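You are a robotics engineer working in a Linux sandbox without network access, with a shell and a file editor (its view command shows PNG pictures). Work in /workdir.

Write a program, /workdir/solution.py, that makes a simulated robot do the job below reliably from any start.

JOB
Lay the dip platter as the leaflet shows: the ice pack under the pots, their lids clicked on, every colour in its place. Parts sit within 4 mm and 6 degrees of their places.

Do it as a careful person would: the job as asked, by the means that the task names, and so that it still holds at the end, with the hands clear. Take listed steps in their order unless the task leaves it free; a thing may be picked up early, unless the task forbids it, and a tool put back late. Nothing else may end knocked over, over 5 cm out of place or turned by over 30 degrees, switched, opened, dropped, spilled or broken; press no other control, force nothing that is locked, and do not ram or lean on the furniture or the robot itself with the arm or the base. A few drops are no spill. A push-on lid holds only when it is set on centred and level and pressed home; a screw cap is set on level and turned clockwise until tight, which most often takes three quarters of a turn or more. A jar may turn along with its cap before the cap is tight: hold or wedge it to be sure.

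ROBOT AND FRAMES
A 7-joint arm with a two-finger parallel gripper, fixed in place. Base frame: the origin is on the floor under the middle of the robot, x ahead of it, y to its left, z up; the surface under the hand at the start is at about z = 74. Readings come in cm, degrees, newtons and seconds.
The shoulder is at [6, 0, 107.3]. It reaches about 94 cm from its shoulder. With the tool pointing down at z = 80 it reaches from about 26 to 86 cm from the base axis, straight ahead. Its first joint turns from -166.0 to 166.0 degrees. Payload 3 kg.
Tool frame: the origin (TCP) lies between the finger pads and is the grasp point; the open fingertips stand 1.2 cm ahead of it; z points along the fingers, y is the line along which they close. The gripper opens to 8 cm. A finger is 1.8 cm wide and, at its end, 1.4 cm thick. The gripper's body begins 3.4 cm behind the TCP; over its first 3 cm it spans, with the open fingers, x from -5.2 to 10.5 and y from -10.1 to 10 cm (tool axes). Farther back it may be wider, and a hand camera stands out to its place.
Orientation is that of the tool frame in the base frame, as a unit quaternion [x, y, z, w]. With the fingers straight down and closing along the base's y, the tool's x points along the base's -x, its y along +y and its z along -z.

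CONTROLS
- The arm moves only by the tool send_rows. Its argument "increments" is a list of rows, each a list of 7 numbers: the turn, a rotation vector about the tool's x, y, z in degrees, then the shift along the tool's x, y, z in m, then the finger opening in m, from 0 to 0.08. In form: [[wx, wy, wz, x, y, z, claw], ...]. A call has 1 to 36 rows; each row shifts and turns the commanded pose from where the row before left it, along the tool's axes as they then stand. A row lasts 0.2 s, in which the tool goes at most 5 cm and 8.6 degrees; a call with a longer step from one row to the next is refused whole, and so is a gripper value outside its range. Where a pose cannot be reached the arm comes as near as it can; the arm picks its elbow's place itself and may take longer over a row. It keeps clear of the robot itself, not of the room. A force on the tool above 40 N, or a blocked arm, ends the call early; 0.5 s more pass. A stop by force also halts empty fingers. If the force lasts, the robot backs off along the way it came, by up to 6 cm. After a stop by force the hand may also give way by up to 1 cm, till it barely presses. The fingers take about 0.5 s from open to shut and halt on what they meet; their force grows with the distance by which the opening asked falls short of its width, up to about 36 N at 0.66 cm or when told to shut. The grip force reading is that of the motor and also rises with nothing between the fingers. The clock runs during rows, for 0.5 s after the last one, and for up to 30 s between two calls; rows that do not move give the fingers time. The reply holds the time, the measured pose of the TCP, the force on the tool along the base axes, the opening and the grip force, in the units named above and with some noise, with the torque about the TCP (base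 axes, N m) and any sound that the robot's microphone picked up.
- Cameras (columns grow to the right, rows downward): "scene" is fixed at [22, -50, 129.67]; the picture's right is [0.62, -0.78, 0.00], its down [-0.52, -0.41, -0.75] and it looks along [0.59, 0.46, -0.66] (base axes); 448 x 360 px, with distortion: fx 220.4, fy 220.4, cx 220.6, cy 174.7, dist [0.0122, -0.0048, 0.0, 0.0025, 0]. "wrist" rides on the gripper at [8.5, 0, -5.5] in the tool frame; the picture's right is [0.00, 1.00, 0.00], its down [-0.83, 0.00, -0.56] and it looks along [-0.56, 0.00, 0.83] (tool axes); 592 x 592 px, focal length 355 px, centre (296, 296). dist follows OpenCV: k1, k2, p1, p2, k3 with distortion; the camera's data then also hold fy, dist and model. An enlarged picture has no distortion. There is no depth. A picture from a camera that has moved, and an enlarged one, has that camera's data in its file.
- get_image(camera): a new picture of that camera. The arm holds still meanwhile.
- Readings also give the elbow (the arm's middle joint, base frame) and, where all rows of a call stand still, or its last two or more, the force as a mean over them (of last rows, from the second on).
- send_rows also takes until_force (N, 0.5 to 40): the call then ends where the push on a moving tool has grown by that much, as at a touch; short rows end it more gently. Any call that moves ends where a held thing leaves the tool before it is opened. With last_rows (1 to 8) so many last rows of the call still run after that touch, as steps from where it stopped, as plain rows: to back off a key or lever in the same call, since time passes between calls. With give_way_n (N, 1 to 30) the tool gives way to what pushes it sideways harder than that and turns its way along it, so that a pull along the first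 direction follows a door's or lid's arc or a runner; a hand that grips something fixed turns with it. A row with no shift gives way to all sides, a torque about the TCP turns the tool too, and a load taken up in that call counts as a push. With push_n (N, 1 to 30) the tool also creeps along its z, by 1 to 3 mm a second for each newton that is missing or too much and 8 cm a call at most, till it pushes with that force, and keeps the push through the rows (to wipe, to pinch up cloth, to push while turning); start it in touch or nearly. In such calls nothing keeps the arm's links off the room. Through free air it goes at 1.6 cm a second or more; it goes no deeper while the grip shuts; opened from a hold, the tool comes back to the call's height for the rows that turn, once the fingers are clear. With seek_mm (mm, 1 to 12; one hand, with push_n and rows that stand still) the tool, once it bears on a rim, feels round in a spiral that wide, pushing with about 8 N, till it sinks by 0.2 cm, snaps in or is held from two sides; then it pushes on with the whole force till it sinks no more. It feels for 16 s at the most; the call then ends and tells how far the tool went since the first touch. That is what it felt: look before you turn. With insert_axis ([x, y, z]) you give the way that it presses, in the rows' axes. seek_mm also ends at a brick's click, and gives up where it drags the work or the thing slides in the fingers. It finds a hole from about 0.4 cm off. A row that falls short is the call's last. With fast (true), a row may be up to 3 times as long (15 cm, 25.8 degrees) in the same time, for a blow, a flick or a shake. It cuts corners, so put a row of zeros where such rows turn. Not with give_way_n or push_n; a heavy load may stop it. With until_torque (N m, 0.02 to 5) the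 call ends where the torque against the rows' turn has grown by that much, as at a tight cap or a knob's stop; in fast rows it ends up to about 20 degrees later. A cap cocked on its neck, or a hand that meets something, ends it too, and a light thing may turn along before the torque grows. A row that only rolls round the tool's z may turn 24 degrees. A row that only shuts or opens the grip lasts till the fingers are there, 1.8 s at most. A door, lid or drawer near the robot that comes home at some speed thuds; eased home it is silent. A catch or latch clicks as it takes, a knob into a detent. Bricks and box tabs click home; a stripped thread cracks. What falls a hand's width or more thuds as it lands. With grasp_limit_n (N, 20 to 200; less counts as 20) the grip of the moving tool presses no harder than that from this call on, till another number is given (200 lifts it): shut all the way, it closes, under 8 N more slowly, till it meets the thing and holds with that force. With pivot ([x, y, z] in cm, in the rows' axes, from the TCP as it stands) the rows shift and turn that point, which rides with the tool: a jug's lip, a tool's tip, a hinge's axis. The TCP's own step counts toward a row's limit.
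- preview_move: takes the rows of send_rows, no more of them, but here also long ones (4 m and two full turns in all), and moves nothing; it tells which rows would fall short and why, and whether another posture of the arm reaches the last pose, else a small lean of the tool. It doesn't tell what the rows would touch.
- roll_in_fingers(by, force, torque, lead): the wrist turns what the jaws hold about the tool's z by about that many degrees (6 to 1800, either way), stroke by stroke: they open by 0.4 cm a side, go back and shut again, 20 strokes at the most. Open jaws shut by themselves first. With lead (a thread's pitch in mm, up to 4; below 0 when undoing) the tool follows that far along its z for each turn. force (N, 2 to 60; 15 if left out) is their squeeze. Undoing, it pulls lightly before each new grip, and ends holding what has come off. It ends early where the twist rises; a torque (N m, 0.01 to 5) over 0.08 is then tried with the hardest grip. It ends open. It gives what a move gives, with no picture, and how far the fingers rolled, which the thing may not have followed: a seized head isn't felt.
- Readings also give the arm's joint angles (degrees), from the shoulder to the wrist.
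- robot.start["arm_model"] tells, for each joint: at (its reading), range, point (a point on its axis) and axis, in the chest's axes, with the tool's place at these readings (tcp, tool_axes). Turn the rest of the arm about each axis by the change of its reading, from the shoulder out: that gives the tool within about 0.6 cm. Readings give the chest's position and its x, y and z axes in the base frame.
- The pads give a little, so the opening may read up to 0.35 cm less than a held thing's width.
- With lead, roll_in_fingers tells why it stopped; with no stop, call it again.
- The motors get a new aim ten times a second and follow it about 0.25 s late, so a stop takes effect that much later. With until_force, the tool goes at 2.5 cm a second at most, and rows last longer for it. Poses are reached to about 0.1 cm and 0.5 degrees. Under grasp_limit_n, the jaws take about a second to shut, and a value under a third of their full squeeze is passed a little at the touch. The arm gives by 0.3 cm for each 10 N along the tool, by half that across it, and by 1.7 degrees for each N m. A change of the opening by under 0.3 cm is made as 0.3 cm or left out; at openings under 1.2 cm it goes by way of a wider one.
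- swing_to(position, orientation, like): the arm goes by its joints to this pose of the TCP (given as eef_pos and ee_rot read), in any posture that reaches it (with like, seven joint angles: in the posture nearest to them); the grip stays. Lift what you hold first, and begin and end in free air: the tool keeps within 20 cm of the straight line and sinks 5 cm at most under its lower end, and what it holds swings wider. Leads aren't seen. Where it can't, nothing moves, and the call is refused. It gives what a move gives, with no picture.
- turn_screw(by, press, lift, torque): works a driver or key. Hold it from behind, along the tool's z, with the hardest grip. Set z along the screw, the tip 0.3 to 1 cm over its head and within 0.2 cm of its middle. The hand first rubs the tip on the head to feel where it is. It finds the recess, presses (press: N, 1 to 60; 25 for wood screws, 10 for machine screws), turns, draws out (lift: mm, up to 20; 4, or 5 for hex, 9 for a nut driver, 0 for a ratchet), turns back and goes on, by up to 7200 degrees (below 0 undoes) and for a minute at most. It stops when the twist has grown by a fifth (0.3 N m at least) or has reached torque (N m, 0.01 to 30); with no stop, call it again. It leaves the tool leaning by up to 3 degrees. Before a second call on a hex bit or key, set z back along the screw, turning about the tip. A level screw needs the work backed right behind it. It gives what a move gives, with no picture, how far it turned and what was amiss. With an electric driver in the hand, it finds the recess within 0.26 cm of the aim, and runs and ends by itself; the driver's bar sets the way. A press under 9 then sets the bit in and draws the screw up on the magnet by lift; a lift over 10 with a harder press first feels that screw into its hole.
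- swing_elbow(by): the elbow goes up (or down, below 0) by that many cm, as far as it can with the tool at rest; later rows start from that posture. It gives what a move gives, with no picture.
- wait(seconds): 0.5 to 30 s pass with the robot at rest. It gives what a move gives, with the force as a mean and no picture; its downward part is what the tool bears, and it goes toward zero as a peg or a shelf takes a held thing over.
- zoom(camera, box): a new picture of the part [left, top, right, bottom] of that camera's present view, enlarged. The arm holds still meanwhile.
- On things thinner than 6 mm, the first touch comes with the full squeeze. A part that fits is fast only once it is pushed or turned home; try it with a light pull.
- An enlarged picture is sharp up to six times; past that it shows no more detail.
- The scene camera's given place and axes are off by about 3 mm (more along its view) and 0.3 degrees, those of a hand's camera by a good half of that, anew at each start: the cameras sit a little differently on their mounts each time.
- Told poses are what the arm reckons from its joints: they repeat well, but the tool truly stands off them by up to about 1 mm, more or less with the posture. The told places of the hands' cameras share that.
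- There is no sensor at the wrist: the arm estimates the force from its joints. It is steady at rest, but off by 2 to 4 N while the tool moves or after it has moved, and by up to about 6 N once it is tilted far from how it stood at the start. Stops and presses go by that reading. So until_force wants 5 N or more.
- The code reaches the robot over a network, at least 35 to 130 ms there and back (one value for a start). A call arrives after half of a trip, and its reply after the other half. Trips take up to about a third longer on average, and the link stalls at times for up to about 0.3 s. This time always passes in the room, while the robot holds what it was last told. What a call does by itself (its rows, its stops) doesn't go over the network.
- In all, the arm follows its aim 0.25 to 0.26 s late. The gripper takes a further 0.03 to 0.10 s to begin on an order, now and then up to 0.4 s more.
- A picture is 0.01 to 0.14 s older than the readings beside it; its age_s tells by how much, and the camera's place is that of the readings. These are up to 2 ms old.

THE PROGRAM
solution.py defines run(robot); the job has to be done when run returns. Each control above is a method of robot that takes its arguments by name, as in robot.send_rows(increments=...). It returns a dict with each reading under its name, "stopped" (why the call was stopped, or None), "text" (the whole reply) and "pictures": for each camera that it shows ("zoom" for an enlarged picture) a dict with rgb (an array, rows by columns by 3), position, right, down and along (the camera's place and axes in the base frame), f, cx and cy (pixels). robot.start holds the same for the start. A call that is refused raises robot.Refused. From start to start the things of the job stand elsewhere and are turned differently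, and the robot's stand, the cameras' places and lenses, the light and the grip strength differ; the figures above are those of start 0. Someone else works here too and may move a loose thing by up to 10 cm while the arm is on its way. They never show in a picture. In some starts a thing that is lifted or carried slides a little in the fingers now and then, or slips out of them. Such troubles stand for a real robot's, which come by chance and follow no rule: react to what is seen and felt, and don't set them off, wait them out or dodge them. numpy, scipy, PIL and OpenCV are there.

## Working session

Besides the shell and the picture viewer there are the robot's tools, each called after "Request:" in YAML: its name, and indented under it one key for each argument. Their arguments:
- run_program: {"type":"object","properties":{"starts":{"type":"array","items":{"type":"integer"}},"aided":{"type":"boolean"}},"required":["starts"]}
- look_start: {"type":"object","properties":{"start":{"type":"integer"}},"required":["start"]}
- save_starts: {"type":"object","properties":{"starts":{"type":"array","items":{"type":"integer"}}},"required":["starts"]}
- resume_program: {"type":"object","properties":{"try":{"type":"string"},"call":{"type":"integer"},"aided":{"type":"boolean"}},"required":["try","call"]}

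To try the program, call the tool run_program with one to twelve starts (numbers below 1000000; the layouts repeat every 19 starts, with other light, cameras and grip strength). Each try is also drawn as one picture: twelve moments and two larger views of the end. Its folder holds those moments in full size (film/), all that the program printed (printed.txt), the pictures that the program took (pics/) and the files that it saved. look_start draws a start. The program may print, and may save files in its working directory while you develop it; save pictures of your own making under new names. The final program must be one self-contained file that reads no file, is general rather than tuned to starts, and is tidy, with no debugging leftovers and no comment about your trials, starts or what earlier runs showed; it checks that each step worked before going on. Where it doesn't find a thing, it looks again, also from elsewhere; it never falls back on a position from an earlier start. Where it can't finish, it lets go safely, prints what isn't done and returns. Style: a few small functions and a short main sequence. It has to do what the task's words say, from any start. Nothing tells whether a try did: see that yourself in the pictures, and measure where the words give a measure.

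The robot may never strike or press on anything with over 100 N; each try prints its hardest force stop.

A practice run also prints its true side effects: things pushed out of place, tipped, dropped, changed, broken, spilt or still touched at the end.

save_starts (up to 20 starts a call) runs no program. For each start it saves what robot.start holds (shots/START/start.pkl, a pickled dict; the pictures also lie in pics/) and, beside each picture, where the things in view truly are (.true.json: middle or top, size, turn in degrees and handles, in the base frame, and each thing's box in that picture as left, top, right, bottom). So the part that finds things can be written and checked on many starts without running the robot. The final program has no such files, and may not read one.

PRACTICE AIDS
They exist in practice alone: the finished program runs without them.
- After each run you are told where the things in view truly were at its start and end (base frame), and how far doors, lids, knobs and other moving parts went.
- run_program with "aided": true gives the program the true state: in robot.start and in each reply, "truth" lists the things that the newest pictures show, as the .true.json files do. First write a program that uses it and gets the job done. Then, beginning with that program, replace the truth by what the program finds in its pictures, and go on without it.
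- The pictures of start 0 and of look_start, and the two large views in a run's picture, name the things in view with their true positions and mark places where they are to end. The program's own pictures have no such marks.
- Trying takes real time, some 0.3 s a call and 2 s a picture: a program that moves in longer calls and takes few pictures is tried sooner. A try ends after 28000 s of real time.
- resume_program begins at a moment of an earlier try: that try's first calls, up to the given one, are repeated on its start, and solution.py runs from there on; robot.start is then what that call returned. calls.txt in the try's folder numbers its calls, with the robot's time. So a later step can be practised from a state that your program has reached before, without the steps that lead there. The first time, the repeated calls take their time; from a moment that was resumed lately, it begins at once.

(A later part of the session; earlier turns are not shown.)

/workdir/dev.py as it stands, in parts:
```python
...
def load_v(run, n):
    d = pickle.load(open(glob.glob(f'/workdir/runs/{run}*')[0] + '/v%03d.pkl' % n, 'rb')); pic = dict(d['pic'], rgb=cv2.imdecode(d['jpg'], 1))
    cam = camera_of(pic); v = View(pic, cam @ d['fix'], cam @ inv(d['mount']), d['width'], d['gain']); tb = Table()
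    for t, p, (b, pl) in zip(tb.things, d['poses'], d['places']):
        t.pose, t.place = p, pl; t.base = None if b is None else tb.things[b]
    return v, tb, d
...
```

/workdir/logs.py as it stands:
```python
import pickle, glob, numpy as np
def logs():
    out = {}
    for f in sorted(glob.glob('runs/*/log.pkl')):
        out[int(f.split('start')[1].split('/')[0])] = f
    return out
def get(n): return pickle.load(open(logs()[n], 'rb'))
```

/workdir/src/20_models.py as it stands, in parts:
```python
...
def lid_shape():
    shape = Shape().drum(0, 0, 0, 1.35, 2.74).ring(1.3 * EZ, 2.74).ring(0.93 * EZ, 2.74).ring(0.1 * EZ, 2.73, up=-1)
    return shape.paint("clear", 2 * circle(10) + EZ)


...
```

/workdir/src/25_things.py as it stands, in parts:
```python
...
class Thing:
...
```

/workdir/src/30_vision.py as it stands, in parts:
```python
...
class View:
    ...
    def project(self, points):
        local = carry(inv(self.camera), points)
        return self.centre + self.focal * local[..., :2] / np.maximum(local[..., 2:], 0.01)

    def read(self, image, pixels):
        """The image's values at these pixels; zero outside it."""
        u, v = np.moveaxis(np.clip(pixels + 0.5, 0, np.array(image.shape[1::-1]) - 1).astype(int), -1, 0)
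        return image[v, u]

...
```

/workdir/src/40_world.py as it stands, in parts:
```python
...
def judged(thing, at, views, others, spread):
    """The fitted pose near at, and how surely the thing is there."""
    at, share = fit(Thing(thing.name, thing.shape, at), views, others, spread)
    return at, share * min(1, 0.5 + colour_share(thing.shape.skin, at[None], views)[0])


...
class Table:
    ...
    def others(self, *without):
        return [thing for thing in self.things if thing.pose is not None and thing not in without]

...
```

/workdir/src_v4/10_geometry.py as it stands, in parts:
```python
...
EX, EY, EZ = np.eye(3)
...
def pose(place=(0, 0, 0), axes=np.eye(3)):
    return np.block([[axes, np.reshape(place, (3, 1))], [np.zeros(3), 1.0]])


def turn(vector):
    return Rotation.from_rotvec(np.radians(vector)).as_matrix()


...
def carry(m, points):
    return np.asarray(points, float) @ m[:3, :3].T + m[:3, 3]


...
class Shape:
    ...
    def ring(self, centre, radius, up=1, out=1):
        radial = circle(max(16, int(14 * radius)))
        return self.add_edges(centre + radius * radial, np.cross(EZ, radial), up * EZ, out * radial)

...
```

View /workdir/view/m.png

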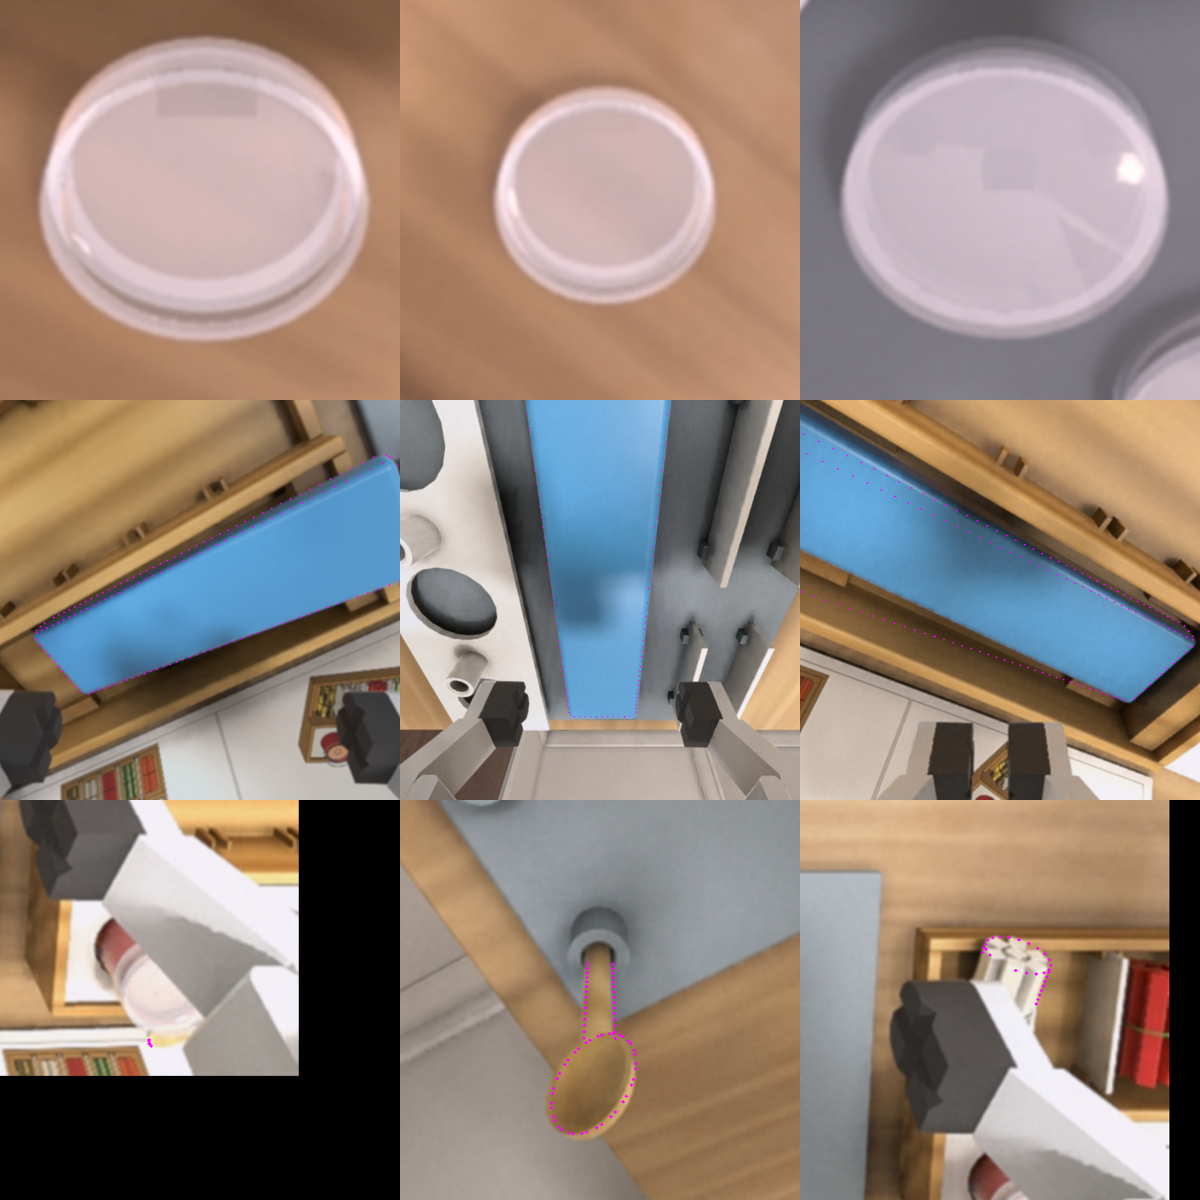

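```bash
cd /workdir && export OMP_NUM_THREADS=1 && cat > q.py <<'E'
exec(open('dev.py').read())
def L(r_in=None,z=0.03,extra=False):
    s=lid_shape()
    if r_in: s.ring(z*EZ,r_in,up=-1,out=-1)
    return s
flip=pose(1.35*EZ,turn(180*EX))
cases=[('023_start49',n,-19.9,-6) for n in (74,75,76,111,112,113)]+[('023_start49',n,3.9,-17) for n in (60,61,62)]
v,tb,d=load_v('023_start49',53); 
cases+=[('023_start49',53,None,None),('023_start52',60,None,None),('022_start65',48,None,None),('022_start65',52,None,None),('022_start65',56,None,None),('023_start52',68,None,None),('023_start52',67,None,None)]
for run,n,x,y in cases:
    v,tb,d=load_v(run,n); S=tb.boards.pose
    th=min(tb.parts['lids'],key=lambda t:norm(v.project(t.pose[:3,3])-296) if x is None else norm(carry(inv(S),t.pose[:3,3])[:2]-(x,y)))
    out=[]
    for sh in L(),L(2.4),L(2.5),L(2.56):
        t=Thing('lid',sh,th.pose)
        a,b=(judged(t,at,[v],tb.others(th),(0.2,0.2,0.05,1,1,.1))[1] for at in (th.pose,th.pose@flip))
        out.append('%.2f/%.2f'%(a,b))
    print(run,n,'FLIPPED' if x else 'upright',out)
E
python q.py; grep -B3 "fell short" runs/023_start38/log.txt | cut -c1-170 | head -8
```

```text
023_start49 74 FLIPPED ['0.74/0.70', '0.74/0.64', '0.74/0.69', '0.74/0.69']
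023_start49 75 FLIPPED ['0.74/0.75', '0.74/0.66', '0.73/0.70', '0.74/0.72']
023_start49 76 FLIPPED ['0.79/0.76', '0.79/0.69', '0.78/0.73', '0.79/0.78']
023_start49 111 FLIPPED ['0.75/0.71', '0.75/0.64', '0.75/0.70', '0.75/0.71']
023_start49 112 FLIPPED ['0.74/0.74', '0.72/0.65', '0.73/0.70', '0.73/0.71']
023_start49 113 FLIPPED ['0.89/0.90', '0.89/0.68', '0.89/0.78', '0.89/0.81']
023_start49 60 FLIPPED ['0.77/0.69', '0.77/0.62', '0.77/0.67', '0.77/0.65']
023_start49 61 FLIPPED ['0.73/0.76', '0.73/0.67', '0.73/0.74', '0.73/0.73']
023_start49 62 FLIPPED ['0.87/0.91', '0.87/0.71', '0.87/0.81', '0.87/0.79']
023_start49 53 upright ['0.93/0.81', '0.93/0.64', '0.93/0.67', '0.93/0.67']
023_start52 60 upright ['0.94/0.81', '0.94/0.63', '0.94/0.67', '0.94/0.67']
022_start65 48 upright ['0.79/0.71', '0.78/0.74', '0.78/0.61', '0.79/0.67']
022_start65 52 upright ['0.71/0.71', '0.71/0.75', '0.71/0.61', '0.71/0.67']
022_start65 56 upright ['0.78/0.71', '0.78/0.75', '0.77/0.62', '0.77/0.67']
023_start52 68 upright ['0.87/0.74', '0.85/0.70', '0.86/0.65', '0.87/0.62']
023_start52 67 upright ['0.85/0.73', '0.85/0.72', '0.86/0.63', '0.85/0.62']
190 c851 t1592 confirm pot holder False [0.0] [ 13.51 -27.91  21.42] (true far [32.6 29.8 75.4]) 
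190 c851 t1592   !! recover it is lost
190 c851 t1592 recover
190 c853 t1595   !! recover the arm fell short
190 c853 t1595 recover
190 c855 t1597   !! recover the arm fell short
190 c855 t1597 recover
190 c857 t1599   !! recover the arm fell short
```

```bash
cd /workdir && ls && wc -l src/*.py && cat src/00_head.py src/10_geometry.py src/20_models.py src/25_things.py
```

```text
build.sh
c_finger.py
c_holder.py
c_plat.py
c_right.py
calib1.py
collect.py
dev.py
drops.py
e1.py
ed.py
ex1.py
ex2.py
ex3.py
ex4.py
ex5.py
exlib.py
hooks.py
lib0.py
logs.py
mk_resume.py
mont.py
off.py
pics
q.py
q2.py
runs
shots
solution.py
src
src_v1
src_v2
src_v3
src_v4
start0
sub.py
t_acc.py
t_all.py
t_base.py
t_bun.py
t_close.py
t_col.py
t_edge.py
t_far.py
t_fing.py
t_h.py
t_leaf.py
t_lost.py
t_parts.py
t_plan.py
t_reach.py
t_ring.py
t_sl.py
t_surv.py
t_x.py
t_y.py
undefined.py
view
   11 src/00_head.py
  156 src/10_geometry.py
  130 src/20_models.py
   83 src/25_things.py
  245 src/30_vision.py
  156 src/40_world.py
  142 src/50_arm.py
   96 src/60_survey.py
  120 src/70_plan.py
  377 src/80_job.py
 1516 total
"""Lays the dip platter in the order and the colours that its leaflet shows."""
from contextlib import suppress
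from copy import copy
from dataclasses import dataclass, field
from functools import cached_property, lru_cache
from itertools import permutations, product

import cv2
import numpy as np
from numpy.linalg import inv, norm
from scipy.spatial.transform import Rotation


# ---------------------------------------------------------------- poses (4 x 4, cm, degrees)

EX, EY, EZ = np.eye(3)
DOWN = np.diag([-1.0, 1.0, -1.0])


def pose(place=(0, 0, 0), axes=np.eye(3)):
    return np.block([[axes, np.reshape(place, (3, 1))], [np.zeros(3), 1.0]])


def turn(vector):
    return Rotation.from_rotvec(np.radians(vector)).as_matrix()


def flat(x=0.0, y=0.0, z=0.0, yaw=0.0):
    return pose((x, y, z), turn(yaw * EZ))


def carry(m, points):
    return np.asarray(points, float) @ m[:3, :3].T + m[:3, 3]


def shifted(m, by):
    return pose(m[:3, 3] + by, m[:3, :3])


def nudged(m, step):
    """The pose shifted by step[:3] and turned about its origin by the rotation vector step[3:]."""
    return pose(m[:3, 3] + step[:3], turn(step[3:]) @ m[:3, :3])


def between(a, b):
    """The step that nudges pose a to pose b."""
    return np.append(b[:3, 3] - a[:3, 3], np.degrees(Rotation.from_matrix(b[:3, :3] @ a[:3, :3].T).as_rotvec()))


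def gap(a, b):
    """How far two poses are apart, in cm and in degrees."""
    return norm(between(a, b).reshape(2, 3), axis=1)


def yaw_of(m):
    return np.degrees(np.arctan2(m[1, 0] - m[0, 1], m[0, 0] + m[1, 1]))


def unit(v):
    return v / np.maximum(norm(v, axis=-1, keepdims=True), 1e-9)


def dot(a, b):
    return np.einsum("...i,...i", a, b)


def circle(count, start=0.0):
    angles = np.radians(start + np.arange(count) * 360 / count)
    return np.column_stack([np.cos(angles), np.sin(angles), 0 * angles])


def grid(a, b, counts):
    return np.stack(np.meshgrid(*map(np.linspace, a, b, counts)), -1).reshape(-1, 3)


def shell(a, b, spacing):
    """Points all over the faces of a block."""
    counts = (np.abs(np.subtract(b, a)) / spacing + 2).astype(int)
    return np.vstack([grid(a, b, np.where(axis, 2, counts)) for axis in np.eye(3)])


# ---------------------------------------------------------------- wire models

class Shape:
    """A thing's edges and colours as they show in a picture, and the solids that it fills."""

    def __init__(self, grain=0.2, plain=False):
        self.grain, self.plain = grain, plain      # plain: of one colour right up to its outline
        self.edges = np.zeros((0, 14))        # point, way, two face normals, rounding, shows as a crease
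        self.skin = np.zeros((0, 7))          # point, normal, colour
        self.surface = np.zeros((0, 3))
        self.boxes, self.drums = [], []

    def add_edges(self, points, ways, face_a, face_b, rounding=0.0, crease=True):
        columns = np.broadcast_arrays(points, ways, face_a, face_b)
        self.edges = np.vstack([self.edges, np.hstack([*columns, np.tile([rounding, crease], (len(points), 1))])])
        return self

    def line(self, a, b, face_a=EZ, face_b=EZ, rounding=0.0, spacing=0.5, crease=True):
        way = np.subtract(b, a)
        count = max(2, int(norm(way) / spacing + 0.4))
        points = a + np.outer((np.arange(count) + 1) / (count + 1), way)
        return self.add_edges(points - rounding * (face_a + face_b), unit(way), face_a, face_b, rounding, crease)

    def ring(self, centre, radius, up=1, out=1):
        radial = circle(max(16, int(14 * radius)))
        return self.add_edges(centre + radius * radial, np.cross(EZ, radial), up * EZ, out * radial)

    def box(self, a, b, edges="", rounding=0.0, spacing=0.5):
        """A block between two corners; edges names those that show: t(op), u(pright), b(ottom)."""
        low, high = np.minimum(a, b), np.maximum(a, b)
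        self.boxes.append((low + 0.3 * rounding, high - 0.3 * rounding))
        self.surface = np.vstack([self.surface, shell(low, high, self.grain)])
        for (way, u, v), s, t in product([(EX, EY, EZ), (EY, EX, EZ), (EZ, EX, EY)], (-1, 1), (-1, 1)):
            if ("u" if way[2] else "t" if t > 0 else "b") in edges:
                start = np.where(s * u + t * v > 0, high, low)
                self.line(start, start + way * (high - low), s * u, t * v, rounding, spacing)
        return self

    def drum(self, x, y, low, high, radius, shows=True):
        self.drums.append((x, y, low, high, radius))
        out, arc, z = shell((0, 0, low), (radius, 2 * np.pi * radius, high), self.grain).T
        self.surface = np.vstack([self.surface, np.c_[x + out * np.cos(arc / radius), y + out * np.sin(arc / radius), z]])
        for u, v in product((-EX, EX), (-EY, EY)) if shows else ():
            corner = (x, y, 0) + radius * (u + v)
            self.line(corner + low * EZ, corner + high * EZ, u, v, radius, 0.35, crease=False)
        return self

    def paint(self, colour, points, normals=(0, 0, 0)):
        columns = np.broadcast_arrays(points, normals)
        self.skin = np.vstack([self.skin, np.hstack([*columns, np.full((len(points), 1), list(COLOURS).index(colour))])])
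        return self

    @cached_property
    def halo(self):
        """Points around the shape, painted like it."""
        corners = grid(self.surface.min(0) - 1.2, self.surface.max(0) + 1.2, (2, 2, 2))
        return np.column_stack([corners, 0 * corners, np.full(8, self.skin[0, 6])])

    def outline(self, eye, chosen=slice(None)):
        """Points on the edges as seen from eye (or from many), the edges' ways, which of them show,
        and for those that bound the thing, the way out of it."""
        points, ways, face_a, face_b, rounding, crease = np.hsplit(self.edges[chosen], [3, 6, 9, 12, 13])
        sight = eye[..., None, :] - points
        see_a, see_b = dot(sight, face_a) > 0, dot(sight, face_b) > 0
        across = np.cross(ways, sight)
        near = np.minimum(rounding / norm(across, axis=-1, keepdims=True), 1)
        across = unit(across)
        tangent = across * np.sign(dot(across, face_a + face_b))[..., None] * np.sqrt(1 - near ** 2)
        bulge = np.where((see_a & see_b)[..., None], unit(face_a + face_b), tangent + near * np.cross(across, ways))
        rim = see_a ^ see_b
        return points + rounding * bulge, ways, rim | (see_a & (crease[:, 0] > 0)), tangent * rim[..., None]

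    def hides(self, eye, points, margin):
        """Which points lie behind the solids, grown by margin."""
        sight = eye - points + 1e-9
        hidden = np.zeros(len(points), bool)
        for low, high in self.boxes:
            a, b = (low - margin - points) / sight, (high + margin - points) / sight
            hidden |= np.maximum(np.minimum(a, b).max(1), 0) < np.minimum(np.maximum(a, b).min(1), 1)
        for x, y, low, high, radius in self.drums:
            a, b = (low - margin - points[:, 2]) / sight[:, 2], (high + margin - points[:, 2]) / sight[:, 2]
            first, last = np.maximum(np.minimum(a, b), 0), np.minimum(np.maximum(a, b), 1)
            off, way = points[:, :2] - (x, y), sight[:, :2]
            nearest = np.clip(-dot(off, way) / dot(way, way), first, last)
            hidden |= (first < last) & (norm(off + nearest[:, None] * way, axis=1) < radius + margin)
        return hidden


# ---------------------------------------------------------------- what the things look like

COLOURS = {  # hue, how far off it may be, least and most saturation, least brightness
    "slate": (205, 180, 0.0, 0.22, 60), "wood": (34, 9, 0.28, 0.8, 50), "white": (0, 180, 0.0, 0.16, 165),
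    "clear": (0, 180, 0.0, 0.25, 165), "sky": (202, 12, 0.33, 1.0, 150), "blue": (226, 17, 0.22, 1.0, 30),
    "green": (138, 22, 0.22, 1.0, 30), "red": (1, 11, 0.4, 1.0, 50), "cream": (48, 22, 0.07, 0.32, 170),
    "herb": (73, 14, 0.17, 0.45, 120), "salmon": (22, 8, 0.38, 0.68, 150), "orange": (20, 6, 0.5, 1.0, 65),
    "lime": (98, 32, 0.22, 0.8, 40), "ivory": (42, 38, 0.03, 0.27, 95), "yellow": (52, 10, 0.38, 1.0, 130),
}
BOARD_GREY = np.array([136, 141, 145])
SLOTS = 5.28 * (np.arange(4) - 1.5)
SOCKETS, RACKS, RAILS = [(0.5, -42), (8, -42)], list(product((-11.6, -7.6), (24, 37))), (18.5, 42.4)    # stands on the boards
DRAWING, DRAWING_SCALE = np.array([4.7, -10.15, 0]), 0.35       # the view from above on the leaflet


@lru_cache(None)
def fingers_shape(opening):
    """The fingers, in the tool's frame."""
    shape = Shape(0.3)
    steps = [(0, 1.47, 1.2, 0.1), (0, 1.62, 0.1, -0.5), (0.7, 2.05, -0.5, -1.3), (0.9, 2.4, -1.3, -1.9), (0.9, 2.75, -1.9, -3.4)]
    for side, (inner, outer, a, b) in product((-1, 1), steps):
        shape.box((-0.92, side * (opening / 2 + inner), a), (0.92, side * (opening / 2 + outer), b))
    return shape


@lru_cache(None)
def palm_shape():
    """The gripper's body, the camera and the wrist, in the tool's frame."""
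    shape = Shape(0.8).box((-2.3, -10.1, -3.4), (2.3, 10.1, -10)).drum(0, 0, -22, -9, 5.5, False)
    return shape.box((0, -2, -4.7), (10.9, 2, -9)).box((-5.2, -3.2, -5), (0, 3.2, -9))


def finger_edges(opening):
    shape = Shape()
    pad_top, pad_far, pad_inner, pad_tip = (0.88, 0.92, -0.53), (-0.9, 0.82, -0.515), (-0.96, 0.02, -0.45), (0.75, 0.97, 1.09)
    tip, heel, bend = (0.755, 1.447, 1.07), (0.70, 1.635, -0.435), (0.95, 2.54, -2.17)
    lines = [(pad_top, pad_far), (pad_far, pad_inner), (pad_top, pad_tip), (tip, heel), (heel, bend),
             (pad_far, (-0.85, 1.53, -1.9)), (tip, (0.75, 0.2, 1.09))]
    for side, ends in product((-1, 1), lines):
        a, b = (np.add(ends, (0, opening / 2, 0)) * (1, side, 1))
        shape.line(a, b, EX, EX, spacing=0.15)
    return shape


def boards_shape():
    shape = Shape()
    for side in (-1, 1):
        a, b = np.array([(-13.9, 16.63 * side, 0), (11.8, 44.33 * side, 0.8)])
        shape.box(a, b).box(a, b - 0.08 * EZ, "t", spacing=1.2).paint("slate", grid(a + (1, side, 0.8), b - (1, side, 0), (4, 3, 1)))
    for x, y in SOCKETS:
        shape.drum(x, y, 0.8, 3.0, 1.1, False)
    for y in RAILS:
        shape.box((4.1, y - 0.5, 0.8), (10.8, y + 0.5, 1.8))
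    for (x, y), side, end in product(RACKS, (-1, 1), (-1, 1)):
        shape.box((x + 0.3 * side, y + 3.0 * end, 0.8), (x + 0.6 * side, y + 3.8 * end, 1.5))
    return shape.paint("wood", grid((-16.5, -42, 0), (-16.5, 42, 0), (1, 10, 1))).paint("wood", grid((-8, -12, 0), (8, 12, 0), (3, 2, 1)))


def leaflet_shape():
    """The sheet: x runs up it, z stands out of it."""
    shape = Shape().box((0, -21.3, -0.2), (30.1, 21.3, 0), "t", spacing=1.2)
    corners = DRAWING + DRAWING_SCALE * np.array([(-10, -14, 0), (-10, 14, 0), (10, 14, 0), (10, -14, 0)])
    for a, b in zip(corners, np.roll(corners, 1, 0)):
        shape.line(a, b)
    return shape.paint("white", grid((0.5, -20, 0), (29, 20, 0), (2, 8, 1))).paint("white", grid((3, -2, 0), (7, 2, 0), (2, 2, 1)))


def platter_shape():
    shape = Shape().box((-10, -14, 0), (10, 14, 0.75)).paint("wood", grid((-9.6, -13.6, 2), (9.6, 13.6, 2), (2, 6, 1)))
    for x, high in (-10, 2.4), (0, 4.8), (9.2, 4.8):
        shape.box((x, -14, 0), (x + 0.8, 14, high), "t", 0.1)
    for side in (-1, 1):
        shape.box((-9.2, 13.2 * side, 0), (0, 14 * side, 2.4), "t", 0.1).box((0.8, 13.2 * side, 0), (9.2, 14 * side, 4.8), "t", 0.1)
        shape.box((0.8, 11.3 * side, 0), (9.2, 13.2 * side, 3.95)).line((0.8, 11.3 * side, 4), (9.2, 11.3 * side, 4), EZ, -side * EY, 0.1)
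        for x in 0.8, 8.1:
            shape.box((x, 7 * side, 0), (x + 1.1, 11.3 * side, 1.6), "t", 0.05)
        for x, y in product((-9.2, -0.6), SLOTS):
            shape.box((x, y + 0.38 * side, 0.8), (x + 0.6, y + 0.62 * side, 2.4), "t", spacing=0.25)
    return shape


def ice_shape():
    return Shape(plain=True).box((-2.77, -10.97, 0), (2.77, 10.97, 1.77), "tub", 0.3).paint("sky", grid((-2, -10, 0.9), (2, 10, 0.9), (2, 8, 1)))


def holder_shape():
    shape = Shape().box((-4.05, -13.05, 0), (4.05, 13.05, 0.45), "t").paint("white", grid((-3.3, -12, 0.4), (3.3, 12, 0.4), (2, 8, 1)))
    for y in -8.8, 0, 8.8:
        shape.ring((0, y, 0.45), 2.53, out=-1)
    for y in -4.4, 4.4:
        shape.drum(0, y, 0.45, 2.8, 0.9).ring((0, y, 2.8), 0.9)
    return shape


def pot_shape(colour, dip):
    shape = Shape().drum(0, 0, 0, 5.15, 2.38).ring(5.12 * EZ, 2.38).ring(5.12 * EZ, 2.13, out=-1).ring(0.08 * EZ, 2.36, up=-1)
    return shape.paint(colour, 2.3 * circle(12) + 3.8 * EZ, circle(12)).paint(dip, 0.9 * circle(5) + 4.6 * EZ, EZ)


def lid_shape():
    shape = Shape().drum(0, 0, 0, 1.35, 2.74).ring(1.3 * EZ, 2.74).ring(0.93 * EZ, 2.74).ring(0.1 * EZ, 2.73, up=-1)
    return shape.paint("clear", 2 * circle(10) + EZ)


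def spoon_shape():
    shape = Shape().drum(0, 0, 0, 7.6, 0.44).paint("wood", grid((0, 0, 3), (0, 0, 10.5), (1, 1, 10)))
    rim = circle(20)[:, [2, 0, 1]] * (1, 1.2, 1.8) + (-0.3, 0, 9.4)
    for a, b in zip(rim, np.roll(rim, 1, 0)):
        shape.line(a, b, -EX, unit(np.cross(b - a, -EX)))
    return shape.box((-0.2, -0.8, 8.1), (0.35, 0.8, 10.7))


def divider_shape():
    shape = Shape().box((-0.2, -4.45, 0), (0.2, 4.45, 2.8), "tub", 0.04)
    for end, (z, face) in product((-EY, EY), [(0, -EZ), (2.8, EZ)]):
        shape.line(4.45 * end + (-0.12, 0, z), 4.45 * end + (0.12, 0, z), end, face, 0.04, 0.04)
    return shape.paint("white", grid((0, -4.1, 0.5), (0, 4.1, 2.6), (1, 6, 3)))


def bundle_shape(colour):
    shape = Shape(plain=True).box((-3.5, -1.7, 1.25), (3.5, 1.7, 2.2), rounding=0.2).box((-3.5, -1.15, 0.3), (3.5, 1.15, 3.15))
    middle, radial = 1.72 * EZ, circle(20)[:, [2, 0, 1]]
    for u, v in product((-EY, EY), (-EZ, EZ)):
        corner = middle + 1.72 * (u + v)
        shape.line(corner - 3.5 * EX, corner + 3.5 * EX, u, v, 1.72, 0.35, crease=False)
    for x, face in (-3.5, -EX), (3.5, EX), (-0.06, radial), (0, radial), (0.06, radial):       # the ends and the band
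        shape.add_edges(middle + 1.72 * radial + x * EX, np.cross(EX, radial), radial, face)
    return shape.paint(colour, grid((-2.9, -0.9, 1.72), (2.9, 0.9, 1.72), (6, 2, 1)))


# ---------------------------------------------------------------- how the things lie and are held

HALF_TURNS, ALL_TURNS = [flat(), flat(yaw=180)], [flat(yaw=yaw) for yaw in range(0, 360, 15)]


@dataclass(eq=False)
class Kind:
    grips: tuple = ()           # a point between the pads, the line they close along, its width, its drawback
    twins: tuple = (flat(),)    # the turns that leave it as it was
    rests: tuple = (flat(),)    # how it can lie on level ground
    stands: tuple = (flat(),)   # how it may be put down there
    seats: tuple = ()           # where the boards have a stand for it
    wobble: float = 8.0         # how far it may lean where it is found, in degrees
    short: float = 0.45         # how far short of its place it may be let go
    room: float = None          # how far off its place it may lie, if that place does not hold it
    drop: float = 0.0           # how far it has to slide in by itself, where the fingers can't follow
    squeeze: float = 32.0       # how hard it is gripped, in newtons
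    rolls: bool = False         # about its x
    clicks: bool = False
    feels: bool = False         # whether it can feel its way in, like a round peg


@dataclass(eq=False)
class Thing:
    name: str
    shape: Shape
    pose: np.ndarray = None
    kind: Kind = Kind(wobble=0)
    base: object = None       # what it belongs in or on,
    place: np.ndarray = None  # and where
    laid: bool = False        # whether it is home there
    pressed: bool = False     # whether it was pressed since it was last put down
    fitting: list = field(default_factory=list)     # the parts that belong in or on it
    detours: int = 0          # how often it was put down elsewhere
    nudges: int = 0           # how often it was drawn towards its place
    misses: list = field(default_factory=list)      # the grasps that failed
    doubts: list = field(default_factory=list)      # where it was thought to be when something went wrong

    @property
    def goal(self):
        return self.base.pose @ self.place

    @property
    def riders(self):
        return [part for part in self.fitting if part.laid]

    def move_to(self, at):
        for rider in self.riders:
            rider.move_to(at @ inv(self.pose) @ rider.pose)
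        self.pose = at


def make_parts():
    """The parts by their sort; their places are given by the leaflet."""
    ice = Kind([((0, 0, z), EX, 5.55, z) for z in (0.8, 1.0)], HALF_TURNS, room=0.29, drop=4.0)
    holder = Kind([((0, 4.4, z), way, 1.8, z) for z in (1.4, 1.9) for way in circle(12)[:6]], HALF_TURNS)
    pot = Kind([((0, 0, z), EX, 4.8, z) for z in (3.8, 4.4)], ALL_TURNS, [flat(), pose(2.4 * EZ, turn(90 * EY))],
               [flat(), *(pose(0.62 * EZ, turn(lean * EX)) for lean in (-15, 15))], short=1.0, feels=True)
    lid = Kind([((0, 0, z), EX, 5.5, 4 * z) for z in (0.75, 1.0, 1.25)], ALL_TURNS, short=0.6, clicks=True)
    lying = [pose((-np.sign(lean) * 5.6, 0, 0.45), turn(lean * EY)) for lean in (90, -90, 76, -76)]
    handle = [((0, 0, z), way, 0.88, 8) for z in (3.0, 6.0) for way in circle(8)[:4]]
    spoon = Kind([((0, 0, 7.7), EX, 0.88, 0), ((0, 0, 8.9), EX, 0.7, 4), ((0, 0, 9.4), EY, 2.4, 6), *handle],
                 rests=[flat(), *lying[:2]], stands=lying, seats=[flat(x, y, 0.8) for x, y in SOCKETS], short=2.0, feels=True)
    flips = HALF_TURNS + [pose(2.8 * EZ, turn(180 * axis)) for axis in (EX, EY)]
    ways_up = [flat(), pose(4.45 * EZ, turn(-90 * EX) @ turn(180 * EZ)), pose((-1.4, 0, 0.2), turn(90 * EY))]
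    faces = [((0, y, z), EX, 0.4, 2 * (y + z)) for y, z in [(0, 1.4), (0, 2.2), (1.5, 1.9), (3.3, 1.9)]]
    sides = [((0, y, 1.4), turn(skew * EY) @ EZ, 2.8, 8 + abs(skew) / 4) for y, skew in [(0, 0), (0, 20), (2.5, 0), (2.5, 20), (2.5, -20)]]
    divider = Kind(faces + sides, flips, ways_up, ways_up, [flat(x, y, 0.8) for x, y in RACKS], short=0.9, room=0.36)
    bundle = Kind([*(((0, 0, z), EY, 3.35, 5 * z) for z in (1.4, 2.0)), ((0, 0, 1.8), EX, 7.0, 32), ((0, 0, 3.5), EY, 2.3, 36)],
                  HALF_TURNS, wobble=4, room=0.29, drop=2.7, squeeze=20, rolls=True)
    vegetables = {"carrot": "orange", "cucumber": "lime", "pepper": "red", "radish": "ivory", "corn": "yellow"}
    dips = {"green": "herb", "blue": "cream", "red": "salmon"}
    return {
        "ice": [Thing("ice pack", ice_shape(), kind=ice)],
        "holder": [Thing("pot holder", holder_shape(), kind=holder)],
        "pots": [Thing(f"{colour} pot", pot_shape(colour, dip), kind=pot) for colour, dip in dips.items()],
        "lids": [Thing("lid", lid_shape(), kind=lid) for _ in range(3)],
        "spoons": [Thing("spoon", spoon_shape(), kind=spoon) for _ in range(2)],
        "dividers": [Thing("divider", divider_shape(), kind=divider) for _ in range(4)],
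        "bundles": [Thing(f"{name} bundle", bundle_shape(colour), kind=bundle) for name, colour in vegetables.items()],
    }
```

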